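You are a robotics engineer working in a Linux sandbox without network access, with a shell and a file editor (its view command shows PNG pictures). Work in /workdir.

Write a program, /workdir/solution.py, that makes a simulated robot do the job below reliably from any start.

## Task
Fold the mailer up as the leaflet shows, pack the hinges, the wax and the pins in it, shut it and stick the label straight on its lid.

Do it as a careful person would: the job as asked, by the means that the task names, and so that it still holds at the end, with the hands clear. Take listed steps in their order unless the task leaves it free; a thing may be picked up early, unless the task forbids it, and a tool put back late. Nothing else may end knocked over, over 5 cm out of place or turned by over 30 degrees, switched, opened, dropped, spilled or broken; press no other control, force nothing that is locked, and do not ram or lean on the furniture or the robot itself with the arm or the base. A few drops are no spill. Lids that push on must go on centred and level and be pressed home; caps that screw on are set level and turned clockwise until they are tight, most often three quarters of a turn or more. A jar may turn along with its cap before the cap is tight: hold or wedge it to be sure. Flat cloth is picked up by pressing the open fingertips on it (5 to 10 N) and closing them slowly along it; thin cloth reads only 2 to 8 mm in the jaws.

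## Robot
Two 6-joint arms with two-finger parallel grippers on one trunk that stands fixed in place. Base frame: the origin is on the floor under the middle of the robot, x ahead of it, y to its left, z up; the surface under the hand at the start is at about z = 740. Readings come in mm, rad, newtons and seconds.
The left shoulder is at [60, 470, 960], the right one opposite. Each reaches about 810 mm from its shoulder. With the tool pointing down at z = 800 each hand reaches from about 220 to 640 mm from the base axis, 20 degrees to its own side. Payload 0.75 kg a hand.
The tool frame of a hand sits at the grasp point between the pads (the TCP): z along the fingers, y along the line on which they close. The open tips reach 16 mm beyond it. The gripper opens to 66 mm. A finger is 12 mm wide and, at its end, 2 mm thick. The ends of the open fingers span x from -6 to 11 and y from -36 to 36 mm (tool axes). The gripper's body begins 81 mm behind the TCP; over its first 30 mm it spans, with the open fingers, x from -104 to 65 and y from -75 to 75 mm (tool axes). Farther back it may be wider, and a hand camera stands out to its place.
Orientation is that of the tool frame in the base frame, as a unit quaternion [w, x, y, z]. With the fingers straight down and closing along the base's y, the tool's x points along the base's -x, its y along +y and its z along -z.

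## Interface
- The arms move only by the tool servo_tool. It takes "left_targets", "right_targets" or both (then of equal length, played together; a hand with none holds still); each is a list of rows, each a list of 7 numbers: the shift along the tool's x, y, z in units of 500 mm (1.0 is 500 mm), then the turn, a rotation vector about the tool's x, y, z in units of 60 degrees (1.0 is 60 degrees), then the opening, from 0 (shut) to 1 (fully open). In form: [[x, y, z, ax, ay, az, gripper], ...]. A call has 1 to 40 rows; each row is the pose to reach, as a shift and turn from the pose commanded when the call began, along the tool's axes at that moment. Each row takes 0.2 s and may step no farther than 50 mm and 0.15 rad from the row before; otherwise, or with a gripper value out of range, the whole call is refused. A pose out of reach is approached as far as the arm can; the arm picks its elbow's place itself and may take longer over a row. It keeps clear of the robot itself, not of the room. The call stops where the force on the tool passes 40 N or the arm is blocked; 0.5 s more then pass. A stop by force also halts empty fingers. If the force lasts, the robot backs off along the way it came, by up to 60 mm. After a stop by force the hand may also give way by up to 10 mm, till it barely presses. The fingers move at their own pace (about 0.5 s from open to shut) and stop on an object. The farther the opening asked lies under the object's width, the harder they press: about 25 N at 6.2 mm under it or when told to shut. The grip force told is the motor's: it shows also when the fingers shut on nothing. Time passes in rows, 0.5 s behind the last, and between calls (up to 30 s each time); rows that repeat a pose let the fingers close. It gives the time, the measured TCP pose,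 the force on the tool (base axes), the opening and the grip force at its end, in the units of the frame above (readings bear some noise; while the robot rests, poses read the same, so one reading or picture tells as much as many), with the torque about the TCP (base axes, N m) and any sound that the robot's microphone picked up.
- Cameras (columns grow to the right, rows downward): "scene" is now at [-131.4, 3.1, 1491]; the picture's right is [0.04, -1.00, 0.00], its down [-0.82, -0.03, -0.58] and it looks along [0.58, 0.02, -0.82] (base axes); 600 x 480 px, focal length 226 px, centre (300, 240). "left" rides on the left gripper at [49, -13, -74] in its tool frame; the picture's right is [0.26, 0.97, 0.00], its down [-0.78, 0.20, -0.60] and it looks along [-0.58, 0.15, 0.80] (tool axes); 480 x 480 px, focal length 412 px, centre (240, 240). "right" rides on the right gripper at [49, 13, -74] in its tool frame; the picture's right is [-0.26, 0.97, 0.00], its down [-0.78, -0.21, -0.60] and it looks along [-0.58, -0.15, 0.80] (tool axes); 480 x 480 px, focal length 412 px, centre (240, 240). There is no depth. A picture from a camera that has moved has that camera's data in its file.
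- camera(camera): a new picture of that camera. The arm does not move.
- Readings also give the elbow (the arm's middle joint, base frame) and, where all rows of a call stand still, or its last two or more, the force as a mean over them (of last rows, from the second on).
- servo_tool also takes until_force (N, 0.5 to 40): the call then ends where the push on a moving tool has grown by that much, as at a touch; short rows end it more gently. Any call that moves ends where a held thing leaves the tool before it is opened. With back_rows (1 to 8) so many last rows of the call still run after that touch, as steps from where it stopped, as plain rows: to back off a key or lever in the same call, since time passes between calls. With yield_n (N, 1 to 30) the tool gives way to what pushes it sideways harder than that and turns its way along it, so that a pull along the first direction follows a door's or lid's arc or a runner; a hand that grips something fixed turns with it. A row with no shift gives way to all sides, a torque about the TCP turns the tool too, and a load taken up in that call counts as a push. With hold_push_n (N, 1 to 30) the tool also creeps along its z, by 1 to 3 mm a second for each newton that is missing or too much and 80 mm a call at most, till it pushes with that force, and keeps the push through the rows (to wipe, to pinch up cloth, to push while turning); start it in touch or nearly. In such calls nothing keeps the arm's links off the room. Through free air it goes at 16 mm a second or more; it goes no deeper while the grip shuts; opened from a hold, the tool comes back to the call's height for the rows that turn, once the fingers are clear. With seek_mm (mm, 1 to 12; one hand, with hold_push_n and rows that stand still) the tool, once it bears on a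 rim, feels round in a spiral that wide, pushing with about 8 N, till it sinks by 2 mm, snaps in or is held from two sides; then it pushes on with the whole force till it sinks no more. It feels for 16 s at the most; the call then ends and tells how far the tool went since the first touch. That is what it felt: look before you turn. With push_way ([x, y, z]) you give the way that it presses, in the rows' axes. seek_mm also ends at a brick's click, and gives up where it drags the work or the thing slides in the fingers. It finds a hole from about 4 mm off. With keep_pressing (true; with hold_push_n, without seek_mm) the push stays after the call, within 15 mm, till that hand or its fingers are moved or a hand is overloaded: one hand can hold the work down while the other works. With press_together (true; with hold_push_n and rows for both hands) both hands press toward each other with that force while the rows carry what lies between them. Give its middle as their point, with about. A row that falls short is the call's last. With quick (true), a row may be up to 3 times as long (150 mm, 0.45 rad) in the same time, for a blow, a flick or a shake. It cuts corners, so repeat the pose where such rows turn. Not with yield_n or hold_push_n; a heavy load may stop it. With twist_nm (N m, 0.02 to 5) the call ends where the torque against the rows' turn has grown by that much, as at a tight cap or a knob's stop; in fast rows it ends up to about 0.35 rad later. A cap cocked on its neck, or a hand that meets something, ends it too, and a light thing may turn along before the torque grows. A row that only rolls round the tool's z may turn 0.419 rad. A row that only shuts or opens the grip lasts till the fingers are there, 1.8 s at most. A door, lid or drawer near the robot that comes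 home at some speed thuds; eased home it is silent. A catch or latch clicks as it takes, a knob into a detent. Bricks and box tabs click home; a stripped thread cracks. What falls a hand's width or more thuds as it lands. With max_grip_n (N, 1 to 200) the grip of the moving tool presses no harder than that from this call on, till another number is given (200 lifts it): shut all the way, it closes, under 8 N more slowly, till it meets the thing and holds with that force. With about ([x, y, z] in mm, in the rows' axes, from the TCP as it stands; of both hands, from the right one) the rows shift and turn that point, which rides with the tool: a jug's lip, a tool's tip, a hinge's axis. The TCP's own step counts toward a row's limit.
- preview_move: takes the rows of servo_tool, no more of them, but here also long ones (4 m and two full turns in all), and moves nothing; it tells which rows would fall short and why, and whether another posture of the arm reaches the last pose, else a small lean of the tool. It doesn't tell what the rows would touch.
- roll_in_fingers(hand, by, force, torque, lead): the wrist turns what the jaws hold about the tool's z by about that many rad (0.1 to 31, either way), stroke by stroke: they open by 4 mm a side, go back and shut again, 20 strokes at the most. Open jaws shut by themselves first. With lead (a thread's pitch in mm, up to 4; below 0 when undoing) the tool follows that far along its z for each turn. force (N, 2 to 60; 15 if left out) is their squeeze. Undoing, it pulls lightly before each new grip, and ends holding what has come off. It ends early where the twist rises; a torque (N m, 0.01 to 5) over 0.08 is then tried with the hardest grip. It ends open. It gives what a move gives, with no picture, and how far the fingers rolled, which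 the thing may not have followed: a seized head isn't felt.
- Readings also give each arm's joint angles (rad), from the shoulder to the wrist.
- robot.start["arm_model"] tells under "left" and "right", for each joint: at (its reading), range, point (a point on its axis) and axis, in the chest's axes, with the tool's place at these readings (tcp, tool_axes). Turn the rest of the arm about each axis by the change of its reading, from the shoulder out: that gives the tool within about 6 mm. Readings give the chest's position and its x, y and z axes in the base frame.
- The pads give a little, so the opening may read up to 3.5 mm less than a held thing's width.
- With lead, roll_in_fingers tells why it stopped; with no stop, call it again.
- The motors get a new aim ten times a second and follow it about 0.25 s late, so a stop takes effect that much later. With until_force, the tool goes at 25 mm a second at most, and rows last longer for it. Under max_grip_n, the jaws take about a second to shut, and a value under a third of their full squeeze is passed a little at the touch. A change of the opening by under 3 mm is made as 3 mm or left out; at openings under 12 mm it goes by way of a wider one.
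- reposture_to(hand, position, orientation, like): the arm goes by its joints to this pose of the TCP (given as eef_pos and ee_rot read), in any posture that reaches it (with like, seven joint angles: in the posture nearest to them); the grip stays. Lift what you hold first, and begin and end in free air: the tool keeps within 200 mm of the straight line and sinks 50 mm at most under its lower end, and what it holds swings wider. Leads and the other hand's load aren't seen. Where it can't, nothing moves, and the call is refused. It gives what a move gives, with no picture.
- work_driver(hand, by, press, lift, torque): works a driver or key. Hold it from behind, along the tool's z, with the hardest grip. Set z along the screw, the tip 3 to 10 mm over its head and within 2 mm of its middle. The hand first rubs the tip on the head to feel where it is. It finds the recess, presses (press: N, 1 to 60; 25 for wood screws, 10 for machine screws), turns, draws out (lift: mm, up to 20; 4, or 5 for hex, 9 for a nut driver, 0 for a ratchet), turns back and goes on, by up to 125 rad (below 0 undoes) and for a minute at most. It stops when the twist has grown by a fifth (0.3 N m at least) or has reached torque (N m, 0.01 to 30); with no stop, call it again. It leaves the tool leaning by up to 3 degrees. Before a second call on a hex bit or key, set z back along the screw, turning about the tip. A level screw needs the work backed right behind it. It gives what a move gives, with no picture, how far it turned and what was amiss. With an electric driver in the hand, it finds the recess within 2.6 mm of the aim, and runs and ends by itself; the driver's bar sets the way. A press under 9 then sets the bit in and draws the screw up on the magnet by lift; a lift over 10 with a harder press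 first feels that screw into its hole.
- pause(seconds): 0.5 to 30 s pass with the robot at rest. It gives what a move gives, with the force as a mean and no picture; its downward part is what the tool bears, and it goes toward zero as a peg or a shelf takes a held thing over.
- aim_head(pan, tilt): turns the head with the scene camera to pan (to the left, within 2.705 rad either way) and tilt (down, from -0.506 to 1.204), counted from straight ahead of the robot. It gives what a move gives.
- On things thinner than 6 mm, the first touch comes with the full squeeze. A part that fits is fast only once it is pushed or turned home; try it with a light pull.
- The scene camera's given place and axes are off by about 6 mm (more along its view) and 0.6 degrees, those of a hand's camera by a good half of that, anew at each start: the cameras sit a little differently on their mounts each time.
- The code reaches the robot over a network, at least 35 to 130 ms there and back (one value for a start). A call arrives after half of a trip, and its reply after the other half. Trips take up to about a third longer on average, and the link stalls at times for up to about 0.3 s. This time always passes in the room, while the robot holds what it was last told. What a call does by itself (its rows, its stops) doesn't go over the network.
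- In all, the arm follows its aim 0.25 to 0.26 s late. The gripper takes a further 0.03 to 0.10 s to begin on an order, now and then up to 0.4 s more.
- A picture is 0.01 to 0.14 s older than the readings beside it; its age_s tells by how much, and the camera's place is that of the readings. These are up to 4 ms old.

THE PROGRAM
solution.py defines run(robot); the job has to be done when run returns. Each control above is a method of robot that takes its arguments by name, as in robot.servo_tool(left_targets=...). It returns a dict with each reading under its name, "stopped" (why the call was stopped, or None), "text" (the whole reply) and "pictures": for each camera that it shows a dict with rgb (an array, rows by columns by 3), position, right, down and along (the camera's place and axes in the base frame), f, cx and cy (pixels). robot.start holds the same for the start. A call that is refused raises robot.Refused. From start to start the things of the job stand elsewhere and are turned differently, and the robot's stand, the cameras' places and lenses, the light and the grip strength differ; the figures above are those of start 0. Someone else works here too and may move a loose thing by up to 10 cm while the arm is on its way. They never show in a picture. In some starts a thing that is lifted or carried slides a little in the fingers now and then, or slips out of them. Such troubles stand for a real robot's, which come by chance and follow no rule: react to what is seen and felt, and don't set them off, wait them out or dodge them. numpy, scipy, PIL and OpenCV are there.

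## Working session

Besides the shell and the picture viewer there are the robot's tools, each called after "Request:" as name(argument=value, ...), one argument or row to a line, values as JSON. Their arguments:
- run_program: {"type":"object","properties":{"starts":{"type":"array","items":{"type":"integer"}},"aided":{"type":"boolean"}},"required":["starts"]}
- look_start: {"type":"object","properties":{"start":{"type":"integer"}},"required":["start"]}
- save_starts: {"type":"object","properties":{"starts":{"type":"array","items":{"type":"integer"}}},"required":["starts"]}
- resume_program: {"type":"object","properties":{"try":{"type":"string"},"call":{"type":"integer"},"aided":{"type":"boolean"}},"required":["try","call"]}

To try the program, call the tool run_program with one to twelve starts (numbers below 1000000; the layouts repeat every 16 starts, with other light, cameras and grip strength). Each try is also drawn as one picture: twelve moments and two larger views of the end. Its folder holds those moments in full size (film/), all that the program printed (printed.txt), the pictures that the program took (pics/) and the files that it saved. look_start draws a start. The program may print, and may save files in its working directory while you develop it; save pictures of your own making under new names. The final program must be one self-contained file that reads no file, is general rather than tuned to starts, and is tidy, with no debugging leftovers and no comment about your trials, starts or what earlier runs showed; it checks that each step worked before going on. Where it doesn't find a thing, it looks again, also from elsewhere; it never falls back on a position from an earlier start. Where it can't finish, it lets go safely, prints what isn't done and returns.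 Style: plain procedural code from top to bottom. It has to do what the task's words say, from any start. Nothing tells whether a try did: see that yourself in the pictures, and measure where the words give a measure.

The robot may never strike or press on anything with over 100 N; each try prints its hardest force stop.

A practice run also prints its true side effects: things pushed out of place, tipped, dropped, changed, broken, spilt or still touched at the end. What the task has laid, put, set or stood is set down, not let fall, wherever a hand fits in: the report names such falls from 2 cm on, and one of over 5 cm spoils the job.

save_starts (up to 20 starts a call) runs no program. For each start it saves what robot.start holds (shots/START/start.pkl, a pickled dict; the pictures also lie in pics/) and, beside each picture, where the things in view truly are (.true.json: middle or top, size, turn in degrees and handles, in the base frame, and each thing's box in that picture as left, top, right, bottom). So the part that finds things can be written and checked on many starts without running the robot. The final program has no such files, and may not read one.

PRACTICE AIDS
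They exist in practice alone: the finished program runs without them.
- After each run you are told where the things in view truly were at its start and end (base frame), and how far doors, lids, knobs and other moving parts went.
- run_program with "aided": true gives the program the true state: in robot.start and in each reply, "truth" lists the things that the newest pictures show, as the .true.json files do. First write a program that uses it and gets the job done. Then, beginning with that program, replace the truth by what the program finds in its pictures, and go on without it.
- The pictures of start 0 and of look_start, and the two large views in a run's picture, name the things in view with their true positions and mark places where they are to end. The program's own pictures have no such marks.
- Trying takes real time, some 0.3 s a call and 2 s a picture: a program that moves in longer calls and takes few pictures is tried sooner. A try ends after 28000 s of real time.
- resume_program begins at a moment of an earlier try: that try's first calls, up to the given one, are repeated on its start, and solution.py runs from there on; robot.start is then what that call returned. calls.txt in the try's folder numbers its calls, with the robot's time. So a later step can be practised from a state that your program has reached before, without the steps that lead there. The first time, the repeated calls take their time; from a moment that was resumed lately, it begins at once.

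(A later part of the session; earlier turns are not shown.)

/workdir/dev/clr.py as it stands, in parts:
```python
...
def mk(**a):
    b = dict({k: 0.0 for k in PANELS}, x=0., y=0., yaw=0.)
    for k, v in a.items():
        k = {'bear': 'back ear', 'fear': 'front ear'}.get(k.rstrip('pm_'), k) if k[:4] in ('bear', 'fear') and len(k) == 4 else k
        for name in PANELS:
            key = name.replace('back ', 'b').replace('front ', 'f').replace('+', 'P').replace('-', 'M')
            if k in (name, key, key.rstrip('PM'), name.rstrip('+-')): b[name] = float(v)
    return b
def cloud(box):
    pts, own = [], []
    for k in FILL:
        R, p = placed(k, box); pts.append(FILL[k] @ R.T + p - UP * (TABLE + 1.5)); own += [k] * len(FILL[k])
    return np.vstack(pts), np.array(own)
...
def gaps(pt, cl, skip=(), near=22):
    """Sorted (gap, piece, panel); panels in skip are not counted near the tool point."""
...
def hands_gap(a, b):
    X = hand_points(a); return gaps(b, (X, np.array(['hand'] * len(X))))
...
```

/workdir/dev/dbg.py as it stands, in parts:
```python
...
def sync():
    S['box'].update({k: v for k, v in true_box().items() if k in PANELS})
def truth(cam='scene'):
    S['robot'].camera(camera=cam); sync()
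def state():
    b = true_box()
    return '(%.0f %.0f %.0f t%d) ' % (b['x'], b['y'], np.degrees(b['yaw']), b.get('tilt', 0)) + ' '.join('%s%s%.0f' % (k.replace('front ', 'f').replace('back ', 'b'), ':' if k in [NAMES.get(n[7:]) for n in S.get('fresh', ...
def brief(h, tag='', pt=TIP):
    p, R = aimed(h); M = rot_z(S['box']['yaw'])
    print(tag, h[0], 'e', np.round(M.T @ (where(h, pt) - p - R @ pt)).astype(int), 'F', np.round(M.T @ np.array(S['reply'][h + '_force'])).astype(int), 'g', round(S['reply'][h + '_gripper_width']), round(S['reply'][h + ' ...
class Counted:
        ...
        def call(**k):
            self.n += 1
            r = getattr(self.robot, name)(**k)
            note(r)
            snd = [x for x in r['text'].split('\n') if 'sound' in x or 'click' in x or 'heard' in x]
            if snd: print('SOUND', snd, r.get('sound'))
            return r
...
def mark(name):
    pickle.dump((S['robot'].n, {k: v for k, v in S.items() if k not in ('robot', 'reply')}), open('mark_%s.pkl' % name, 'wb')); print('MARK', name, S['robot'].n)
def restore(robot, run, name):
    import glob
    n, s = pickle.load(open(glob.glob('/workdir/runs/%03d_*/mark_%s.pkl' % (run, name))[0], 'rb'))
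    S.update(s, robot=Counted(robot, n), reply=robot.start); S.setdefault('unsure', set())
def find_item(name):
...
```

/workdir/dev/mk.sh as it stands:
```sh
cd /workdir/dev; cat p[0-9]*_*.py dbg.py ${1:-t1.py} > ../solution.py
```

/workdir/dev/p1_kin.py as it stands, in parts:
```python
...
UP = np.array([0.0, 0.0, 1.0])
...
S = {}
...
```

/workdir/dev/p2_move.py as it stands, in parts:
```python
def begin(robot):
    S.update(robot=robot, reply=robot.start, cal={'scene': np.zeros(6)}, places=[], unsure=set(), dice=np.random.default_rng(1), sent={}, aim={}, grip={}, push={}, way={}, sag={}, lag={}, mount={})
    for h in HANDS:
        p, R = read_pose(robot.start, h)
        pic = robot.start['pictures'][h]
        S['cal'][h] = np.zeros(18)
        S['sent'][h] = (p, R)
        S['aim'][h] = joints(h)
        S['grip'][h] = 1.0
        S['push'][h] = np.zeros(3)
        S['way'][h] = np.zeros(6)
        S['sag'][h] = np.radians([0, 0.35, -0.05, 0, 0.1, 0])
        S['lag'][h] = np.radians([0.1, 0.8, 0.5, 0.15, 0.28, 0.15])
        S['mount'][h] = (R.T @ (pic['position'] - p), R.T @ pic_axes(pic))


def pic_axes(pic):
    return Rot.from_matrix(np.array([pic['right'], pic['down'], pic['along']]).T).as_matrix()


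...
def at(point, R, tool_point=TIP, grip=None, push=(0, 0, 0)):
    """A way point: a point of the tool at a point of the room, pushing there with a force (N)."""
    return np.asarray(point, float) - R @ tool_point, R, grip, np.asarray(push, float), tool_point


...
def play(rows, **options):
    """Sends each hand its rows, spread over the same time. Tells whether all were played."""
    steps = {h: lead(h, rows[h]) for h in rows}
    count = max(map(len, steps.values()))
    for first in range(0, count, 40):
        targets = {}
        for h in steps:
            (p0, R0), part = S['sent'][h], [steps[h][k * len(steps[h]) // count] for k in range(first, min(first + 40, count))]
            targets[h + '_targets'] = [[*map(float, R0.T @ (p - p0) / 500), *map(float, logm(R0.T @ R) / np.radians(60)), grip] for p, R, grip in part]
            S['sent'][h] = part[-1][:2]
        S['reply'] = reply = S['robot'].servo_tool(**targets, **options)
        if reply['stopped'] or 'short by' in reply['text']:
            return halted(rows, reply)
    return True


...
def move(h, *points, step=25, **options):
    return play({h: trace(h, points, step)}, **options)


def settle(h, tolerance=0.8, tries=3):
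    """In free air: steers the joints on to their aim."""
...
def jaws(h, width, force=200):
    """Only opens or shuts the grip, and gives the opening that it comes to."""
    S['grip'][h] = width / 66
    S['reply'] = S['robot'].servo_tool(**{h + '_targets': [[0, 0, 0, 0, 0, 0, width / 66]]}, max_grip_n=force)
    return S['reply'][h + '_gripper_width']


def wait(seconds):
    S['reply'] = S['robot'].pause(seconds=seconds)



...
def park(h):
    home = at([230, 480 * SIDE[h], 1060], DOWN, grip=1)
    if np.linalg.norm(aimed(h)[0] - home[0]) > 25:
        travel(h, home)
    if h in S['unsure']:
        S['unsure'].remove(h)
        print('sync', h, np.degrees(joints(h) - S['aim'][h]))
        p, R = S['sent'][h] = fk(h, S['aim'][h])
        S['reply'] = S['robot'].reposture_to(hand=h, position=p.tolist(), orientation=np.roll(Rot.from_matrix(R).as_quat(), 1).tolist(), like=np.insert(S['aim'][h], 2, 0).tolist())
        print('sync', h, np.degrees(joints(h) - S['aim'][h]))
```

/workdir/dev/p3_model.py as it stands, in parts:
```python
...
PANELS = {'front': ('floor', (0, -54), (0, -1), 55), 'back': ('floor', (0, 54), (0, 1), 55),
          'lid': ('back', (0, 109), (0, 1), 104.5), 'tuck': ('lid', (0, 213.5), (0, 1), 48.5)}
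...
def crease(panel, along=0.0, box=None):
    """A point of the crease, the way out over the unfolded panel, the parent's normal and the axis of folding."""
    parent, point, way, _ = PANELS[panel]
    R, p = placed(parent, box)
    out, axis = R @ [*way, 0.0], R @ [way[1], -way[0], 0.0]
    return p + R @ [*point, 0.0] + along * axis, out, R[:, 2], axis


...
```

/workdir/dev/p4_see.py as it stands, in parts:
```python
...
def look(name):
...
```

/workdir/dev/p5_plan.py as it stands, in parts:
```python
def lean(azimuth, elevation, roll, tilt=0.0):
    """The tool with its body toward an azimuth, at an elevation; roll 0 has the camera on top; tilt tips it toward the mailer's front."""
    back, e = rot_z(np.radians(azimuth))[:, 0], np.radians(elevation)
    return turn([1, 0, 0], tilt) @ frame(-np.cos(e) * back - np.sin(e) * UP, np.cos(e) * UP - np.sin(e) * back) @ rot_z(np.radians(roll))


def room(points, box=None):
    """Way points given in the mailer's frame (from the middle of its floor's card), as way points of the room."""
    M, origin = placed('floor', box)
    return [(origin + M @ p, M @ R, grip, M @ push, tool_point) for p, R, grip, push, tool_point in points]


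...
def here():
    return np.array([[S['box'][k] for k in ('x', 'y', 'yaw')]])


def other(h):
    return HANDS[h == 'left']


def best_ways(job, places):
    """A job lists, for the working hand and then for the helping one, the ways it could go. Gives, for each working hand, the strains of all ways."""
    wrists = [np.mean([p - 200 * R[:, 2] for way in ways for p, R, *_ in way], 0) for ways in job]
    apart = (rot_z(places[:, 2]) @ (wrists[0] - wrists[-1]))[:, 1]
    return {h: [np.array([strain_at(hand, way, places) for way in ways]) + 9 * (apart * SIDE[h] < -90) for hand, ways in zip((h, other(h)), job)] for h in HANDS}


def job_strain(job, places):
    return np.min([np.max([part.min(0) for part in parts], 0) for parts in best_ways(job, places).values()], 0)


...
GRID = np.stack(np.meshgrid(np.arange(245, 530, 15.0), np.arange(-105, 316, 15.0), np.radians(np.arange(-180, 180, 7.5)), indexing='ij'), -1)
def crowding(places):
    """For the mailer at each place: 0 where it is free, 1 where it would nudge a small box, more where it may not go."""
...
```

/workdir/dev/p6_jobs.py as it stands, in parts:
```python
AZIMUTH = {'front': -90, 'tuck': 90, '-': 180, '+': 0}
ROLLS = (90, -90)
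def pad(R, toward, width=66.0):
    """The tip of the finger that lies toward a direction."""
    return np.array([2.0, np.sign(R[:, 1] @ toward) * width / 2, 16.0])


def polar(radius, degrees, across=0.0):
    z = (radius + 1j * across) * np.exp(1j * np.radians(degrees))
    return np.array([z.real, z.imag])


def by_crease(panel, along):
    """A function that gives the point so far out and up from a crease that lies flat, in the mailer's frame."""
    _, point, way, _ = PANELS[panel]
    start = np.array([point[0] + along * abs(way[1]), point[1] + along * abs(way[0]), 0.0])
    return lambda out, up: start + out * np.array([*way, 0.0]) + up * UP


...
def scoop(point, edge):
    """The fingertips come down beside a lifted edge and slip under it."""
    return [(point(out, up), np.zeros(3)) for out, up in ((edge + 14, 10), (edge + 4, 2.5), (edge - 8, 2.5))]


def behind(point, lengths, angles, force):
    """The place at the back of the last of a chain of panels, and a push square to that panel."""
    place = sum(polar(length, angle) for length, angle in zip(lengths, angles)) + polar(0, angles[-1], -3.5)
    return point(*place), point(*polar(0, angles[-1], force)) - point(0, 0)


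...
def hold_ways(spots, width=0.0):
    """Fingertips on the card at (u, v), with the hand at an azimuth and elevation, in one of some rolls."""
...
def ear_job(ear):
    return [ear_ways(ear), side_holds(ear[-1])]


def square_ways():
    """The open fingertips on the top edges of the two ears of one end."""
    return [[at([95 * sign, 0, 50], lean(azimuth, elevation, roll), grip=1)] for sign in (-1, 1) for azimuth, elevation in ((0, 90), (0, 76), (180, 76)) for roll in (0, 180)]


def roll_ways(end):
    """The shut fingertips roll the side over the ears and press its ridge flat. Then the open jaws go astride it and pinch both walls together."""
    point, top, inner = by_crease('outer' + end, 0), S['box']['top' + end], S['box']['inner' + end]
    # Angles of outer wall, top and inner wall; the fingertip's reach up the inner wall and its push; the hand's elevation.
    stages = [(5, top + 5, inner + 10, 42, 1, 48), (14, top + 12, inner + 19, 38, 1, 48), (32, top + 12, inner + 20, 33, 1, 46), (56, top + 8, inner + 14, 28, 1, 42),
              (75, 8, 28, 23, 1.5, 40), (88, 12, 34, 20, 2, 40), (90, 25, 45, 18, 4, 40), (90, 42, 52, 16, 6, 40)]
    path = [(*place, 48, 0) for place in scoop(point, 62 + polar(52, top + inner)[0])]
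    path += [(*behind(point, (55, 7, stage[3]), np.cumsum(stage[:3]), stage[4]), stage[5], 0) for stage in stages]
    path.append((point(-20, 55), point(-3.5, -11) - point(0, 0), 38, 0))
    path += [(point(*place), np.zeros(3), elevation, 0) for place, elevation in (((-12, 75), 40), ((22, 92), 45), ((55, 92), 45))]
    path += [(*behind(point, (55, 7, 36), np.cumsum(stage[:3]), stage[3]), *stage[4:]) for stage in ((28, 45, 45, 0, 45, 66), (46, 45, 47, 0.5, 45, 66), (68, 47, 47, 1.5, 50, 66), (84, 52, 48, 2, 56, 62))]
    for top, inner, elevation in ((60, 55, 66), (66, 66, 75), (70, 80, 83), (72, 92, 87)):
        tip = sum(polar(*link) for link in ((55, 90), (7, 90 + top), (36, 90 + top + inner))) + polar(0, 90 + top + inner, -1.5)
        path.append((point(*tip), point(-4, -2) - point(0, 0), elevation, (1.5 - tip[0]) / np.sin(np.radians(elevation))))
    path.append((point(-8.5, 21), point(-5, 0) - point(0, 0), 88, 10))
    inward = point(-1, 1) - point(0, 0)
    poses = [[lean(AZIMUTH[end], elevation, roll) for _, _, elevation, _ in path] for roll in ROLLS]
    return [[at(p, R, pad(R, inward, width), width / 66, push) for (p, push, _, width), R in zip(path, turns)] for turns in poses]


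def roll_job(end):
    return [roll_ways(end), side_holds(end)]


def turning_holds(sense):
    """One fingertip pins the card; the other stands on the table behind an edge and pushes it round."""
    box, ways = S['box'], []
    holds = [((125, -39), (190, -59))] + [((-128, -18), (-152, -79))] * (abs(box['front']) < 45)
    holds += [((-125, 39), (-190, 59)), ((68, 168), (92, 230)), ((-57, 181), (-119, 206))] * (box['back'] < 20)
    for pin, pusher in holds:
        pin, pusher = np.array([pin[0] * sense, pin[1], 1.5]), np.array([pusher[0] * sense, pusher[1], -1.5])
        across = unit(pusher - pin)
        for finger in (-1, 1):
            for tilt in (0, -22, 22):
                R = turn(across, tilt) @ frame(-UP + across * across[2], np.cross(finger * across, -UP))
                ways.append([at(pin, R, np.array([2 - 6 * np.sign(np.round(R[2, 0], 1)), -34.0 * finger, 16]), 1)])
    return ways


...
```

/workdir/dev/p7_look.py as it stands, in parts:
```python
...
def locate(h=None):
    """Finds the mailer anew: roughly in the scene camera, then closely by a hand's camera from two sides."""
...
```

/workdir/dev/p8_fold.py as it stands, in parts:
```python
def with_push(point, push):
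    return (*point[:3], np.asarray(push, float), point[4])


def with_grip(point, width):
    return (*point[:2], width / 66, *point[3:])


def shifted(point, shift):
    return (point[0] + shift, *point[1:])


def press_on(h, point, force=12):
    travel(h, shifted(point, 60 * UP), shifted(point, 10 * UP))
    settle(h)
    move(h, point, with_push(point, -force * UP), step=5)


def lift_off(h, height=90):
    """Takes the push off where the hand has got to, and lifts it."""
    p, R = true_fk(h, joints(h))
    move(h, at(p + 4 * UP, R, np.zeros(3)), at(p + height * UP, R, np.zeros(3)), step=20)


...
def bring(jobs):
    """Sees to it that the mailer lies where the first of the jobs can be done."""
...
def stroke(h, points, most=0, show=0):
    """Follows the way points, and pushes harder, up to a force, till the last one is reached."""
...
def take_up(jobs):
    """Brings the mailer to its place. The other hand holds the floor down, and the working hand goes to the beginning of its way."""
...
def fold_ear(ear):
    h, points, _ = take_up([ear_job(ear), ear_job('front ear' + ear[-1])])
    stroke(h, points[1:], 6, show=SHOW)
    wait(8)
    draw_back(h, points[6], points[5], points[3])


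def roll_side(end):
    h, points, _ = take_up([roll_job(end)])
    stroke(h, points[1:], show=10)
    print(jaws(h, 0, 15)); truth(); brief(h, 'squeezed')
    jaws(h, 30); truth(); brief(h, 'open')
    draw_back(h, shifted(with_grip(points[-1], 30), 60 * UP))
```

Request:
resume_program(
  try="062_start7",
  call=442,
  aided=true,
)

```text
start 7: the program ran to its end; ended at 1109 s after 28 calls; force stops 0; side effects: parcel is still touched; parcel left side is still touched; parcel left roll is still touched; parcel left inner is still touched; parcel left dust is still touched; picture: runs/063_start7/film.png
truly, at the start (base frame, mm): mailer middle [365.0, 29.0, 741.0], turned -107.0 degrees; hinges middle [320.0, 397.0, 753.0], turned -41.0 degrees; mailer inside top [369.0, 28.0, 743.0], turned -107.0 degrees; wax middle [482.0, 465.0, 750.0], turned -83.0 degrees; pins middle [619.0, 186.0, 752.0], turned 80.0 degrees; label middle [417.0, -301.0, 815.0], turned -75.0 degrees; mailer left inner wall middle [420.0, 207.0, 741.0], turned to 0.0 degrees (shut 90.0, open 0.0); mailer left wall top middle [411.0, 179.0, 741.0], turned to 0.0 degrees (shut 90.0, open 0.0); mailer left front ear middle [324.0, 166.0, 741.0], turned to -0.0 degrees (shut 90.0, open 0.0); mailer left outer wall middle [402.0, 149.0, 741.0], turned to -0.0 degrees (shut 90.0, open 0.0); mailer right front ear middle [253.0, -61.0, 741.0], turned to -0.0 degrees (shut 90.0, open 0.0); mailer right outer wall middle [327.0, -92.0, 741.0], turned to -0.0 degrees (shut 90.0, open 0.0); mailer front wall middle [287.0, 53.0, 741.0], turned to 0.0 degrees (shut 90.0, open 0.0); mailer right wall top middle [318.0, -121.0, 741.0], turned to 0.0 degrees (shut 90.0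, open 0.0); mailer left back ear middle [477.0, 118.0, 741.0], turned to 0.0 degrees (shut 90.0, open 0.0); mailer right inner wall middle [309.0, -150.0, 741.0], turned to 0.0 degrees (shut 90.0, open 0.0)
truly, at the end (base frame, mm): mailer middle [343.0, 62.0, 761.0], turned -103.0 degrees; hinges middle [519.0, 587.0, 753.0], turned 0.0 degrees; mailer inside top [347.0, 60.0, 762.0], turned -103.0 degrees; wax middle [397.0, 573.0, 750.0], turned -1.0 degrees; pins middle [400.0, 488.0, 752.0], turned 180.0 degrees; label middle [418.0, -300.0, 815.0], turned -75.0 degrees; mailer left outer wall middle [367.0, 164.0, 804.0], turned to 63.3 degrees (shut 90.0, open 0.0); mailer left inner wall middle [363.0, 146.0, 832.0], turned to 107.9 degrees (shut 90.0, open 0.0); mailer left back ear middle [392.0, 142.0, 802.0], turned to 88.5 degrees (shut 90.0, open 0.0); mailer left wall top middle [369.0, 171.0, 834.0], turned to 9.0 degrees (shut 90.0, open 0.0); mailer front wall middle [291.0, 69.0, 788.0], turned to 92.5 degrees (shut 90.0, open 0.0); mailer back wall middle [394.0, 45.0, 787.0], turned to 92.5 degrees (shut 90.0, open 0.0); mailer right outer wall middle [315.0, -60.0, 742.0], turned to 8.7 degrees (shut 90.0, open 0.0); mailer right front ear middle [261.0, -44.0, 766.0], turned to -9.7 degrees (shut 90.0, open 0.0); mailer left lid wing middle [447.0, 128.0, 873.0], turned to -1.1 degrees (shut 90.0, open 0.0); mailer right back ear middle [377.0, -69.0, 766.0], turned to -21.9 degrees (shut 90.0, open 0.0)
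truly, parts that move: mailer left inner wall turns from 90 (shut) to 0 (open) degrees: 0 at the start, 0 to 107.9 on the way, 107.9 at the end; mailer left wall top turns from 90 (shut) to 0 (open) degrees: 0 at the start, 0 to 76.2 on the way, 9 at the end; mailer left front ear turns from 90 (shut) to 0 (open) degrees: -0 at the start, -0 to 90.1 on the way, 87.4 at the end; mailer left outer wall turns from 90 (shut) to 0 (open) degrees: -0 at the start, -0 to 89.8 on the way, 63.3 at the end; mailer right front ear turns from 90 (shut) to 0 (open) degrees: -0 at the start, -9.7 to -0 on the way, -9.7 at the end; mailer right outer wall turns from 90 (shut) to 0 (open) degrees: -0 at the start, -0 to 8.7 on the way, 8.7 at the end; mailer front wall turns from 90 (shut) to 0 (open) degrees: 0 at the start, 0 to 92.5 on the way, 92.5 at the end; mailer right wall top turns from 90 (shut) to 0 (open) degrees: 0 at the start, 0 to 0.4 on the way, 0.4 at the end
ready l e [ 1 -1  1] F [ 0 -4  2] g 66 0 (345 54 -105 t0) fear-:87 bear-:87 outer-:46 top-?16 inner-:49
0 l e [ 0 -2  0] F [ 0  1 -2] g 66 0 (345 54 -105 t0) fear-:87 bear-:87 outer-:59 top-?16 inner-:53
1 l e [-3  0 -4] F [-1 -5  1] g 63 0 (345 54 -105 t0) fear-:87 bear-:87 outer-:54 top-?16 inner-:49
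2 l e [-5  1 -2] F [-11 -11   6] g 56 9 (345 54 -105 t0) fear-:87 bear-:87 outer-:68 top-?16 inner-:59
3 l e [0 2 0] F [-8 -4  4] g 54 8 (346 54 -105 t0) fear-:87 bear-:87 outer-:73 top-?16 inner-:63
4 l e [4 2 2] F [-6 -1  3] g 52 9 (345 54 -105 t0) fear-:87 bear-:87 outer-:75 top-?16 inner-:69
5 l e [9 2 3] F [-5  0  1] g 51 8 (345 54 -105 t0) fear-:87 bear-:87 outer-:77 top-?16 inner-:70
6 l e [12  1  4] F [-1  8  4] g 51 8 (345 54 -105 t0) fear-:87 bear-:87 outer-:77 top-?16 inner-:73
end 5.0 N l e [12  1  4] F [-1  8  4] g 51 8 (345 54 -105 t0) fear-:87 bear-:87 outer-:77 top-?16 inner-:74
49.4
squeezed l e [12  1  4] F [-4  5  5] g 49 13 (345 54 -105 t0) fear-:87 bear-:87 outer-:77 top-?16 inner-:84
MARK squeezed 463
down l e [ 2 -1 -4] F [ 1  8 11] g 48 13 (345 54 -105 t0) fear-?87 bear-?87 outer-:69 top-:24 inner-:96
open l e [ 2 -1 -4] F [ 3 11 12] g 46 33 (345 54 -105 t0) fear-?87 bear-:86 outer-:69 top-:13 inner-:106
off l e [ -3  -9 -33] F [ 10  13 -26] g 46 33 (343 62 -103 t10) fear-?87 bear-:88 outer-:63 top-:9 inner-:108
MARK rolled 470
```

```bash
cd /workdir; python - <<'E'
s=open('dev/p6_jobs.py').read()
a=s.index('def roll_ways'); b=s.index('def turning_holds')
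s=s[:a]+'''def roll_ways(end):
    """The shut fingertips lift the side and roll it over the ears, till the finger's sloping face lies across its ridge."""
    point, top, inner = by_crease('outer' + end, 24), S['box']['top' + end], S['box']['inner' + end]
    # Angles of outer wall, top and inner wall; the fingertip's reach up the inner wall and its push; the hand's elevation.
    stages = [(5, top + 5, inner + 10, 42, 1, 48), (14, top + 12, inner + 19, 38, 1, 48), (32, top + 12, inner + 20, 31, 1, 46), (56, top + 8, inner + 14, 24, 1, 42),
              (75, 8, 28, 18, 1.5, 38), (88, 12, 34, 15, 2, 35), (90, 25, 45, 15, 4, 32), (90, 42, 52, 15, 6, 30)]
    path = [(*place, 48) for place in scoop(point, 62 + polar(52, top + inner)[0])]
    path += [(*behind(point, (55, 7, stage[3]), np.cumsum(stage[:3]), stage[4]), stage[5]) for stage in stages]
    path.append((point(-20, 58), point(-4, -13) - point(0, 0), 30))
    return [[at(p, lean(AZIMUTH[end], elevation, roll), grip=0, push=push) for p, push, elevation in path] for roll in ROLLS]


def tuck_in_ways(end):
    """The helping hand first holds the floor. Then its lower finger pushes the inner wall down, and the upper one hooks over the ridge."""
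    sign, point = 1 if end == '+' else -1, by_crease('outer' + end, -24)
    # The lower fingertip's place, the opening, and the push outward and upward.
    stages = [((-75, 72), 0, (0, 0)), ((-85, 60), 66, (0, 0)), ((-48, 58), 66, (0, 0)), ((-46, 40), 66, (0, -0.5)), ((-37, 27), 66, (1.5, -1.5)),
              ((-28, 22), 42, (1, -3)), ((-8.5, 21), 28, (0, -5))]
    R = lean(90 + sign * 90, 54, -90 * sign)
    path = [at(point(*place), R, pad(R, -UP, width), width / 66, point(*push) - point(0, 0)) for place, width, push in stages]
    return [hold_ways([(-sign * 32, -14, 90 + sign * 90, 74, [-90 * sign])])[0] + path]


def roll_job(end):
    return [roll_ways(end), tuck_in_ways(end)]


'''+s[b:]
open('dev/p6_jobs.py','w').write(s)
E
cat > dev/t1.py <<'E'
def run(robot):
    restore(robot, 58, 'brought'); S['only'] = [k for k in PANELS if k[-1] == '-']
    assert job_strain(roll_job('-'), here())[0] < 0.93
    h, points, helper = take_up([roll_job('-')]); g = other(h)
    inward = -crease('outer-')[1]
    stroke(h, points[1:], show=3)
    mark('over')
    lift_off(g, 15)
    move(g, *helper[1:4], max_grip_n=15); settle(g)
    stroke(g, helper[4:7], show=3)
    mark('in')
    move(h, with_push(shifted(points[-1], 7 * UP), (0, 0, 0)), step=5); truth(); brief(h, 'lifted')
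    move(g, with_grip(helper[7], 20), step=5); truth(); brief(g, 'shut', helper[7][4])
    mark('shut')
    for f in (10, 16, 21):
        move(h, with_push(points[-1], -f * UP + 2 * inward), step=5); truth(); brief(h, 'press %d' % f)
    look(g)
    jaws(g, 50); truth(); brief(g, 'open')
    lift_off(g, 60); truth(); brief(g, 'off')
    lift_off(h, 40); truth(); brief(h, 'off')
    park(g); park(h); truth(); print(state())
    mark('rolled')
E
sh dev/mk.sh; cat > dev/c5.py <<'E'
exec(open('/workdir/dev/clr.py').read())
n, s = pickle.load(open('/workdir/runs/058_start7/mark_brought.pkl', 'rb')); S.update(s)
print({h: [x.ravel().round(2).tolist() for x in v] for h, v in best_ways(roll_job('-'), here()).items()})
b0 = mk(front=84, back=84, lid=-36, tuck=20, fear=90, bear=90, outerM=90, topM=60, innerM=70, outerP=90, topP=90, innerP=90); cl = cloud(b0)
out, ins = roll_job('-'); own = ('inner-', 'top-', 'outer-')
for w in out:
    print([[x for x in gaps(p, cl) if x[2] not in own and not (x[1][0] == 'f' and 'ear-' in x[2])][0] for p in w[6:]])
for k, p in enumerate(ins[0]):
    print(k, [x for x in gaps(p, cl) if x[2] not in own and not (x[1][0] == 'f' and x[2] in ('floor', 'front ear-'))][:2], [hands_gap(p, o[-1])[0] for o in out])
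places = GRID.reshape(-1, 3); S['heights'] *= 0
for end in '-+':
    st = job_strain(roll_job(end), places); ok = (st < 0.9) & (crowding(places) < 1)
    print(end, ok.sum(), st.min(), [(int(y), int((ok & (abs(np.degrees(places[:, 2]) - y) < 1)).sum())) for y in np.unique(np.round(np.degrees(places[ok, 2])))], np.unique(places[ok, 0])[[0, -1]], np.unique(places[ok, 1])[[0, -1]])
E
python dev/c5.py
```

```text
{'left': [[13.34, 13.37], [13.79]], 'right': [[1.15, 0.3], [0.15]]}
[(67, 'rail', 'wing-'), (57, 'rail', 'wing-'), (48, 'rail', 'wing-'), (43, 'rail', 'wing-'), (38, 'd405', 'wing-'), (36, 'd405', 'wing-')]
[(61, 'cam', 'wing-'), (46, 'cam', 'wing-'), (30, 'cam', 'wing-'), (24, 'cam', 'wing-'), (19, 'cam', 'wing-'), (18, 'cam', 'wing-')]
0 [(16, 'f+1', 'top+'), (17, 'cam', 'lid')] [(40, 'rail', 'table'), (40, 'rail', 'table')]
1 [(30, 'f+1', 'front'), (30, 'f-1', 'front')] [(40, 'rail', 'table'), (40, 'rail', 'table')]
2 [(22, 'f+1', 'front'), (37, 'f-1', 'front')] [(33, 'f-1', 'hand'), (31, 'f+1', 'hand')]
3 [(21, 'f+1', 'front'), (36, 'rail', 'front')] [(17, 'f-1', 'hand'), (15, 'f+1', 'hand')]
4 [(16, 'f+1', 'front'), (24, 'rail', 'front')] [(15, 'f-1', 'hand'), (12, 'f+1', 'hand')]
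5 [(12, 'f+1', 'front'), (15, 'rail', 'front')] [(9, 'f-1', 'hand'), (9, 'f+1', 'hand')]
6 [(9, 'f+1', 'front'), (14, 'rail', 'front')] [(14, 'f-1', 'hand'), (13, 'f+1', 'hand')]
7 [(13, 'rail', 'front'), (23, 'cam', 'back')] [(8, 'f-1', 'hand'), (7, 'f+1', 'hand')]
- 647 0.2768478657883165 [(-120, 7), (-112, 27), (-105, 50), (-98, 37), (-90, 13), (-82, 2), (75, 69), (82, 121), (90, 112), (98, 96), (105, 59), (112, 39), (120, 13), (128, 2)] [335. 515.] [-60. 285.]
+ 383 0.29301531637543643 [(-98, 4), (-90, 19), (-82, 47), (-75, 49), (-68, 22), (-60, 6), (53, 2), (60, 15), (68, 33), (75, 38), (82, 45), (90, 41), (98, 36), (105, 26)] [335. 500.] [-105.   75.]
```

Request:
resume_program(
  try="058_start7",
  call=440,
  aided=true,
)

```text
start 7: the program ran to its end; ended at 1162 s after 51 calls; force stops 0; side effects: none; picture: runs/064_start7/film.png
truly, at the start (base frame, mm): mailer middle [365.0, 29.0, 741.0], turned -107.0 degrees; hinges middle [320.0, 397.0, 753.0], turned -41.0 degrees; mailer inside top [369.0, 28.0, 743.0], turned -107.0 degrees; wax middle [482.0, 465.0, 750.0], turned -83.0 degrees; pins middle [619.0, 186.0, 752.0], turned 80.0 degrees; label middle [417.0, -301.0, 815.0], turned -75.0 degrees; mailer left inner wall middle [420.0, 207.0, 741.0], turned to 0.0 degrees (shut 90.0, open 0.0); mailer left wall top middle [411.0, 179.0, 741.0], turned to 0.0 degrees (shut 90.0, open 0.0); mailer left front ear middle [324.0, 166.0, 741.0], turned to -0.0 degrees (shut 90.0, open 0.0); mailer left outer wall middle [402.0, 149.0, 741.0], turned to -0.0 degrees (shut 90.0, open 0.0); mailer right front ear middle [253.0, -61.0, 741.0], turned to -0.0 degrees (shut 90.0, open 0.0); mailer right outer wall middle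 [327.0, -92.0, 741.0], turned to -0.0 degrees (shut 90.0, open 0.0); mailer front wall middle [287.0, 53.0, 741.0], turned to 0.0 degrees (shut 90.0, open 0.0); mailer right wall top middle [318.0, -121.0, 741.0], turned to 0.0 degrees (shut 90.0, open 0.0); mailer left back ear middle [477.0, 118.0, 741.0], turned to 0.0 degrees (shut 90.0, open 0.0); mailer right inner wall middle [309.0, -150.0, 741.0], turned to 0.0 degrees (shut 90.0, open 0.0)
truly, at the end (base frame, mm): mailer middle [441.0, 132.0, 741.0], turned 90.0 degrees; hinges middle [519.0, 587.0, 753.0], turned 0.0 degrees; wax middle [397.0, 573.0, 750.0], turned -1.0 degrees; pins middle [400.0, 488.0, 752.0], turned 180.0 degrees; label middle [418.0, -300.0, 815.0], turned -75.0 degrees; mailer right lid wing middle [351.0, 238.0, 838.0], turned to 0.1 degrees (shut 90.0, open 0.0); mailer tuck flap middle [312.0, 131.0, 901.0], turned to 20.5 degrees (shut 90.0, open 0.0); mailer right back ear middle [375.0, 248.0, 767.0], turned to -24.3 degrees (shut 90.0, open 0.0); mailer right inner wall middle [440.0, 317.0, 751.0], turned to 19.5 degrees (shut 90.0, open 0.0); label feeder middle [464.0, -288.0, 777.0], turned -75.0 degrees; mailer right wall top middle [440.0, 288.0, 742.0], turned to 0.4 degrees (shut 90.0, open 0.0)
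truly, parts that move: mailer left inner wall turns from 90 (shut) to 0 (open) degrees: 0 at the start, 0 to 108.9 on the way, 88.4 at the end; mailer left wall top turns from 90 (shut) to 0 (open) degrees: 0 at the start, 0 to 91.1 on the way, 90.8 at the end; mailer left front ear turns from 90 (shut) to 0 (open) degrees: -0 at the start, -0 to 104.2 on the way, 89.4 at the end; mailer left outer wall turns from 90 (shut) to 0 (open) degrees: -0 at the start, -0 to 91.9 on the way, 89.5 at the end; mailer right front ear turns from 90 (shut) to 0 (open) degrees: -0 at the start, -7.2 to -0 on the way, -7.1 at the end; mailer right outer wall turns from 90 (shut) to 0 (open) degrees: -0 at the start, -0 to -0 on the way, 0 at the end; mailer front wall turns from 90 (shut) to 0 (open) degrees: 0 at the start, 0 to 87.9 on the way, 87.9 at the end; mailer right wall top turns from 90 (shut) to 0 (open) degrees: 0 at the start, 0 to 0.4 on the way, 0.4 at the end
0 r e [ 2  5 -2] F [-4  4  8] g 0 25 (441 135 91 t0) fear-:104 bear-:100 outer-:92 top-:22 inner-:38
1 r e [-1  5 -6] F [1 0 7] g 0 24 (441 135 91 t0) fear-:91 bear-:92 outer-:88 top-:75 inner-:29
2 r e [ 1  5 -2] F [-3  0 18] g 0 24 (441 135 91 t0) fear-:91 bear-:96 outer-:89 top-:75 inner-:28
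end 13.6 N r e [ 1  5 -2] F [-3  0 18] g 0 24 (441 135 91 t0) fear-:91 bear-:96 outer-:90 top-:76 inner-:28
MARK over 457
0 l e [-1 -1  2] F [3 4 4] g 66 0 (441 135 91 t0) fear-:95 bear-:99 outer-:91 top-:76 inner-:38
1 l e [-2 -1  1] F [4 4 4] g 66 0 (441 135 91 t0) fear-:96 bear-:96 outer-:91 top-:75 inner-:64
2 l e [ 2  1 -4] F [0 0 4] g 43 4 (441 134 91 t0) fear-:95 bear-:95 outer-:91 top-:76 inner-:77
end 3.2 N l e [ 2  1 -4] F [0 0 4] g 43 4 (441 134 91 t0) fear-:95 bear-:95 outer-:91 top-:76 inner-:77
MARK in 469
lifted r e [-1  7 -7] F [ 5 -5 -4] g 0 24 (439 134 91 t0) fear-:91 bear-:91 outer-:89 top-:77 inner-:78
shut l e [1 0 0] F [ 3  5 10] g 27 6 (441 131 90 t0) fear-:91 bear-:91 outer-:91 top-:68 inner-:109
MARK shut 473
press 10 r e [-1  7 -2] F [-12   8  20] g 0 25 (441 132 90 t0) fear-:90 bear-:90 outer-:90 top-:74 inner-:106
press 16 r e [-1  7 -3] F [-12   7  30] g 0 24 (441 132 90 t0) fear-:90 bear-:90 outer-:90 top-:79 inner-:101
SOUND ['heard: click, click'] None
press 21 r e [-1  7 -3] F [-7  3 35] g 0 24 (441 132 90 t0) fear-:90 bear-:90 outer-:90 top-:83 inner-:97
open l e [ 2  0 -7] F [-1 -1  3] g 50 0 (441 132 90 t0) fear-:90 bear-?90 outer-:90 top-:88 inner-:92
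off l e [-1  1 -3] F [-1  0 -5] g 50 0 (441 132 90 t0) fear-:90 bear-?90 outer-:90 top-:91 inner-:89
off r e [-1  4 -5] F [ 5 -4 -4] g 0 24 (441 132 90 t0) fear-:89 bear-?90 outer-:90 top-:91 inner-:88
(441 132 90 t0) fear-?89 bear-?90 outer-?90 top-?91 inner-?88
MARK rolled 491
```

```bash
cd /workdir; sed -n '/^def run/,$p' runs/056_start7/solution.py; cat dev/p9_pack.py; sed -n '/^def run/,$p' runs/048_start7/solution.py; cat runs/048_start7/printed.txt | cut -c1-200
```

```text
def run(robot):
    restore(robot, 48, 'roll')
    square_up()
    mark('square')
    h, way, helper = bring([roll_job('-')])
    points, helper, g = room(way), room(helper), other(h)
    park(h)
    press_on(g, helper[0])
    travel(h, shifted(points[0], 15 * UP), points[0]); settle(h)
    stroke(h, points[1:-4])
    stroke(h, points[-4:-1], show=2)
    mark('over')
    lift_off(g, 15)
    move(g, *helper[1:3]); settle(g)
    stroke(g, helper[3:], show=5)
    mark('in')
    for f in (12, 18, 24, 29):
        move(h, with_push(points[-1], -f * UP - 4 * crease('outer-')[1]), step=5); truth(); brief(h, 'press %d' % f)
    look(g)
    move(g, with_push(helper[-3], (0, 0, 0))); truth(); brief(g, 'let go')
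    move(h, with_push(points[-2], (0, 0, 0)), shifted(with_push(points[-2], (0, 0, 0)), 40 * UP)); truth(); brief(h, 'off')
    park(g); park(h); truth(); print(state())
    mark('rolled')
ITEMS = {'hinges': (88, 44, 26), 'wax': (85, 36, 20), 'pins': (60, 40, 24)}


def grasps(name, place):
    """Ways to take a small box by its long sides, each with a price for being awkward."""
    x, y, yaw = place
    ways = []
    for half in (0, 180):
        for pitch in (0, -15, 15, -30, 30):
            for tilt in (0, -12, 12):
                R = rot_z(yaw + np.radians(half)) @ turn([1, 0, 0], tilt) @ turn([0, 1, 0], pitch) @ DOWN
                ways.append((at([x, y, TABLE + ITEMS[name][2] - 15 + abs(tilt) / 3], R, TIP, 1), abs(pitch) / 100 + abs(tilt) / 20))
    return ways


def easiest(h, ways):
    """Of way points with prices, the one that is cheapest once its strain is counted in."""
    strains = strain(h, np.array([[w[0], w[0] + 60 * UP] for w, _ in ways]), np.array([[w[1], w[1]] for w, _ in ways]), heights=False)
    k = np.argmin(np.where(strains < 1, np.maximum(strains, 0.3) + [price for _, price in ways], 99))
    if strains[k] >= 1:
        raise Failed('a place is out of reach')
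    return ways[k][0]


def pick(h, name):
    place = find_item(name)
    grasp = easiest(h, grasps(name, place))
    travel(h, shifted(grasp, 40 * UP))
    settle(h)
    move(h, grasp, step=10)
    settle(h)
    jaws(h, 0, 12)
    brief(h, 'picked ' + name)
    return rot_z(-place[2]) @ grasp[1], grasp[0][2] + (grasp[1] @ TIP)[2]


def set_aside(h, name, free):
    R, z = pick(h, name)
    spots = np.c_[MAP_X[free], MAP_Y[free]]
    x, y = spots[np.argmax(np.minimum(spots[:, 1], 660) - 0.4 * np.abs(spots[:, 0] - 400))]
    target = easiest(h, [(at([x, y, z], rot_z(np.radians(yaw)) @ R, TIP), abs(np.sin(np.radians(yaw)))) for yaw in range(0, 360, 15)])
    travel(h, shifted(target, 12 * UP), height=45)
    settle(h)
    move(h, target, step=5)
    jaws(h, 66)
    move(h, shifted(target, 70 * UP))
    print('put', x, y)
    return free & (np.hypot((MAP_X - x) / 125, (MAP_Y - y) / 85) > 1)


def clear_table():
    """Sets the three small boxes down at the left, so that the blank has room to turn."""
    h = 'left'
    table, _ = table_and_card(look('scene'))
    reach = np.hypot(MAP_X - 60, MAP_Y - 470)
    free = (cv2.erode(cv2.morphologyEx(table.astype(np.uint8), cv2.MORPH_CLOSE, disk(2)), disk(14)) > 0) & (reach > 270) & (reach < 520)
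    for name in sorted(ITEMS, key=lambda name: -find_item(name)[1]):
        if find_item(name)[1] < 540:
            free = set_aside(h, name, free)
    park(h)
def run(robot):
    global SHOW
    restore(robot, 43, 'back')
    fold_back(); locate()
    fold_front(); locate()
    bring([ear_job('back ear-'), ear_job('front ear-'), roll_job('-')])
    mark('ears')
    for ear in ('back ear-', 'front ear-'):
        fold_ear(ear); locate()
    bring([roll_job('-')])
    mark('roll')
    roll_side('-')
end 1.0 N l e [ 1  0 -4] F [-7  6  1] g 0 24 (367 -66 -14 t0) front:18 back:96 lid:10 tuck:29 inner-:16 inner+:20
end 10.8 N l e [-6 -3  0] F [-10  15  22] g 0 24 (368 -67 -14 t0) front:18 back:147 lid:-38 tuck:20 bear-:-28 inner-:16 bear+:-28 inner+:20
tipped r e [-1 -3 -1] F [-3 -6 17] g 0 0 (368 -68 -14 t0) front:18 back:150 lid:-64 tuck:20 bear-:-41 inner-:16 bear+:-41 inner+:20
(368 -68 -14 t0) front:18 back:86 lid:-34 tuck:20 bear-:-24 inner-:16 bear+:-24 inner+:20
seen [ 1.7  3.3 -0.2] 159 0.8 0.46
seen [ 1.6  3.2 -0.1] 202 0.73 0.42
end 5.0 N r e [-6  3  1] F [ -5 -10  13] g 0 25 (370 -64 -12 t0) front:142 back:85 lid:-34 tuck:20 fear-:-12 bear-:-24 inner-:16 fear+:-12 bear+:-24 inner+:20
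(370 -64 -12 t0) front:85 back:85 lid:-34 tuck:20 fear-:-7 bear-:-24 inner-:16 fear+:-7 bear+:-24 inner+:20
seen [2.  3.8 0.1] 207 0.78 0.18
seen [ 1.7  3.8 -0. ] 222 0.83 0.34
route 13 [ 350.   60. -105.]
slid 13/13 r e [0 1 0] F [ 1  2 -1] g 36 0 (348 57 -106 t0) front:84 back:77 lid:-36 tuck:20 fear-:-7 bear-:-24 inner-:16 fear+:-7 bear+:-24 inner+:20
seen [1.3 2.  0.4] 153 0.6 0.16
seen [1.5 2.3 0.5] 146 0.82 0.4
MARK ears 349
0 l e [ 5 -1  3] F [ 0  4 -5] g 0 26 (348 56 -106 t0) front:84 back:84 lid:-36 tuck:20 fear-:-7 bear-:99 inner-:16 fear+:-7 bear+:-24 inner+:20
1 l e [4 0 3] F [ 0  4 -4] g 0 26 (348 56 -106 t0) front:84 back:79 lid:-36 tuck:20 fear-:-7 bear-:123 inner-:16 fear+:-7 bear+:-24 inner+:20
2 l e [1 3 3] F [-2 -5  3] g 0 26 (348 56 -106 t0) front:84 back:76 lid:-36 tuck:20 fear-:-7 bear-:147 inner-:16 fear+:-7 bear+:-24 inner+:20
end 1.7 N l e [1 3 3] F [-2 -5  3] g 0 26 (348 56 -106 t0) front:84 back:76 lid:-36 tuck:20 fear-:-7 bear-:147 inner-:16 fear+:-7 bear+:-24 inner+:20
(347 56 -106 t0) front:84 back:76 lid:-36 tuck:20 fear-:-7 bear-:88 inner-:16 fear+:-7 bear+:-24 inner+:20
seen [1.5 0.7 0.6] 210 0.75 0.26
seen [1.9 0.9 0.6] 115 0.56 0.43
0 l e [ 4 -1  2] F [-1 -4  1] g 0 26 (347 56 -106 t0) front:82 back:76 lid:-36 tuck:20 fear-:104 bear-:88 inner-:16 fear+:-7 bear+:-24 inner+:20
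1 l e [ 6 -3  2] F [-2 -4  1] g 0 26 (347 56 -106 t0) front:79 back:76 lid:-36 tuck:20 fear-:132 bear-:88 inner-:16 fear+:-7 bear+:-24 inner+:20
2 l e [ 3 -3  1] F [-3 -4  2] g 0 25 (347 56 -106 t0) front:77 back:76 lid:-36 tuck:20 fear-:153 bear-:88 inner-:16 fear+:-7 bear+:-24 inner+:20
end 1.7 N l e [ 3 -3  1] F [-3 -4  2] g 0 25 (347 56 -106 t0) front:77 back:76 lid:-36 tuck:20 fear-:153 bear-:88 inner-:16 fear+:-7 bear+:-24 inner+:20
(346 53 -106 t0) front:77 back:76 lid:-36 tuck:20 fear-:91 bear-:88 inner-:16 fear+:-7 bear+:-24 inner+:20
seen [0.3 1.9 0.5] 204 0.65 0.39
seen [0.6 1.9 0.5] 161 0.64 0.45
MARK roll 412
0 l e [-1 -1  2] F [-2  3 -4] g 0 23 (346 53 -106 t0) front:77 back:76 lid:-36 tuck:20 fear-:91 bear-:88 outer-:14 top-:13 inner-:36 fear+:-7 bear+:-24 inner+:20
1 l e [1 2 2] F [-3  1 -3] g 0 23 (346 53 -106 t0) front:77 back:76 lid:-36 tuck:20 fear-:91 bear-:88 outer-:32 top-:13 inner-:37 fear+:-7 bear+:-24 inner+:20
2 l e [1 0 2] F [-2  0 -3] g 0 23 (346 53 -106 t0) front:77 back:76 lid:-36 tuck:20 fear-:91 bear-:88 outer-:58 top-:8 inner-:29 fear+:-7 bear+:-24 inner+:20
3 l e [ 4 -3  2] F [ 0  3 -3] g 0 24 (346 53 -106 t0) front:77 back:76 lid:-36 tuck:20 fear-:91 bear-:88 outer-:79 top-:7 inner-:28 fear+:-7 bear+:-24 inner+:20
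4 l e [ 4 -4  0] F [-1  1  4] g 50 0 (346 53 -106 t0) front:77 back:76 lid:-36 tuck:20 fear-:91 bear-:91 outer-:91 top-:10 inner-:32 fear+:-7 bear+:-24 inner+:20
5 l e [ 3 -3 -1] F [0 2 4] g 56 1 (346 53 -106 t0) front:77 back:76 lid:-36 tuck:20 fear-:92 bear-:92 outer-:91 top-:15 inner-:53 fear+:-7 bear+:-24 inner+:20
6 l e [-1 -3 -2] F [ 0 -2  0] g 54 1 (346 53 -106 t0) front:77 back:76 lid:-36 tuck:20 fear-:91 bear-:89 outer-:89 top-:15 inner-:89 fear+:-7 bear+:-24 inner+:20
7 l e [2 0 5] F [ 0 -7 10] g 40 3 (346 53 -106 t0) front:79 back:76 lid:-36 tuck:20 fear-:109 bear-:97 outer-:92 top-:11 inner-:107 fear+:-7 bear+:-24 inner+:20
STOP stopped in row 3 (left hand): the held thing left the tool; the commanded pose is now the measured one []
8 l e [0 0 0] F [1 1 4] g 21 10 (347 52 -106 t0) front:79 back:76 lid:-36 tuck:20 fear-:90 bear-:90 outer-:90 top-:22 inner-:126 fear+:-7 bear+:-24 inner+:20
9 l e [ 5  5 15] F [-3 -6 25] g 18 23 (347 52 -106 t0) front:79 back:77 lid:-36 tuck:20 fear-:90 bear-:90 outer-:90 top-:30 inner-:125 fear+:-7 bear+:-24 inner+:20
end 0.0 N l e [ 5  5 15] F [-3 -6 25] g 18 23 (347 52 -106 t0) front:79 back:77 lid:-36 tuck:20 fear-:90 bear-:90 outer-:90 top-:31 inner-:125 fear+:-7 bear+:-24 inner+:20
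17.0
squeezed l e [ 4  5 15] F [-3 -5 25] g 17 17 (347 52 -106 t0) front:79 back:77 lid:-36 tuck:20 fear-:90 bear-:90 outer-:90 top-:34 inner-:123 fear+:-7 bear+:-24 inner+:20
open l e [ 3 -1  1] F [3 0 3] g 30 1 (348 59 -107 t0) front:79 back:78 lid:-36 tuck:20 fear-:90 bear-:90 outer-:90 top-:28 inner-:122 fear+:-7 bear+:-24 inner+:20
sync left [-1.2 -1.2  0.7  0.8 -0.1 -1.5]
sync left [-0.4 -0.3  0.7  0.3 -0.1 -0.3]
(347 57 -107 t0) front:79 back:77 lid:-36 tuck:20 fear-:90 bear-:88 outer-:51 top-:14 inner-:71 fear+:-7 bear+:-24 inner+:20
```

```bash
cd /workdir; sed -n '/^def square_up/,/^def /p' runs/056_start7/solution.py; cat dev/t0.py; grep -n "sound" runs/064_start7/calls.txt | head -3; tail -30 runs/064_start7/calls.txt | cut -c1-150 | head -12
```

```text
def square_up():
    h, way = bring([[square_ways()]])
    point = room(way)[0]
    park(other(h))
    press_on(h, point, 10)
    brief(h, 'on ears')
    jaws(h, 36, 10); truth(); brief(h, 'drawn')
    lift_off(h)
    truth(); print(state())


def run(robot):
def run(robot):
    begin(Counted(robot, 0)); note(robot.start)
    box = S['box'] = dict({k: 0.0 for k in PANELS}, x=420., y=100., yaw=0.)
    park('right'); park('left')
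    view = look('scene')
    _, box['x'], box['y'], box['yaw'] = spot_mailer(view, np.radians(np.arange(-180, 180, 4)), 400)
    new_place(); S['places'][-1]['fits'].append(fit_view(view, box, (4, 3, 2))); adjust(False)
    map_things(view)
    for h in HANDS:
        calibrate(h, 14); park(h)
    print(here() * [1, 1, 57.3], state())
    mark('cal')
    order = ['inner-', 'inner+', 'front', 'tuck']
    for i, k in enumerate(order):
        pinch_up(*bring([[pinch_ways(x)] for x in order[i:]] + [back_job()]))
        truth(); print(k, state()); locate()
    h, way, holder = bring([back_job(), front_job()])
    mark('back')
    sweep(h, way, holder); draw_back(h); truth(); print(state())
462 1126.5 s servo_tool
463 1127.7 s servo_tool
464 1127.8 s camera
465 1128.8 s servo_tool
466 1128.9 s camera
467 1130.2 s servo_tool
468 1130.3 s camera
469 1130.4 s camera
470 1131.8 s servo_tool
471 1131.9 s camera
472 1133.3 s servo_tool
473 1133.4 s camera
```

```bash
cd /workdir; python - <<'E'
s=open('dev/p2_move.py').read()
s=s.replace("def pic_axes(pic):",'''def call(tool, **arguments):
    """Uses one of the robot's controls, keeps its readings, and counts the clicks that were heard."""
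    S['reply'] = getattr(S['robot'], tool)(**arguments)
    S['clicks'] += S['reply']['text'].count('click')
    return S['reply']


def pic_axes(pic):''')
s=s.replace("S['reply'] = reply = S['robot'].servo_tool(**targets, **options)","reply = call('servo_tool', **targets, **options)")
s=s.replace("""    S['reply'] = S['robot'].servo_tool(**{h + '_targets': [[0, 0, 0, 0, 0, 0, width / 66]]}, max_grip_n=force)
    return S['reply'][h + '_gripper_width']""","""    return call('servo_tool', **{h + '_targets': [[0, 0, 0, 0, 0, 0, width / 66]]}, max_grip_n=force)[h + '_gripper_width']""")
s=s.replace("S['reply'] = S['robot'].pause(seconds=seconds)\n\n","call('pause', seconds=seconds)\n")
s=s.replace("S['reply'] = S['robot'].reposture_to(hand=h,","call('reposture_to', hand=h,")
s=s.replace("places=[], unsure=set(),","places=[], clicks=0, unsure=set(),")
open('dev/p2_move.py','w').write(s)
s=open('dev/dbg.py').read()
s=s.replace("S.setdefault('unsure', set())","S.setdefault('unsure', set()); S.setdefault('clicks', 0)")
open('dev/dbg.py','w').write(s)
s=open('dev/p8_fold.py').read()
s=s.replace("stroke(h, points[1:], 6, show=SHOW)","stroke(h, points[1:], 6)")
s=s[:s.index('def roll_side')]+'''def square_up():
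    """Draws the ears of one end together, which sets the front and back walls upright."""
    h, way = bring([[square_ways()]])
    park(other(h))
    press_on(h, room(way)[0], 10)
    jaws(h, 36, 10)
    lift_off(h)
    truth(); print('squared', state())


def roll_side(end):
    """One hand rolls the side over and pins it by its ridge; the other squeezes the inner wall upright; then the ridge is pressed till the tabs click."""
    h, points, helper = take_up([roll_job(end)])
    g, ridge, inward, clicks = other(h), points[-1], -crease('outer' + end)[1], S['clicks']
    stroke(h, points[1:])
    lift_off(g, 15)
    move(g, *helper[1:4], max_grip_n=15)
    settle(g)
    stroke(g, helper[4:7])
    move(h, with_push(shifted(ridge, 7 * UP), (0, 0, 0)), step=5)
    move(g, with_grip(helper[7], 20), step=5)
    truth(); brief(g, 'shut', helper[7][4])
    for force in range(10, 29, 3):
        move(h, with_push(ridge, 2 * inward - force * UP), step=5)
        truth(); brief(h, 'press %d' % force)
        if S['clicks'] >= clicks + 2 or S['reply'][h + '_force'][2] > 32:
            break
    jaws(g, 50)
    truth(); brief(g, 'open')
    lift_off(g, 60)
    lift_off(h, 40)
    park(g)
    park(h)
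    truth(); print(state())
    return S['clicks'] > clicks
'''
open('dev/p8_fold.py','w').write(s)
E
cat > dev/t1.py <<'E'
def run(robot):
    restore(robot, 64, 'rolled'); S['only'] = [k for k in PANELS if k[-1] == '+'] + ['front', 'back']
    sync(); locate()
    bring([ear_job('back ear+'), ear_job('front ear+'), roll_job('+')])
    for ear in ('back ear+', 'front ear+'):
        fold_ear(ear); locate()
    bring([roll_job('+')])
    mark('roll')
    print(roll_side('+'))
    locate()
    mark('rolled')
E
sh dev/mk.sh
```

```text
(no output)
```

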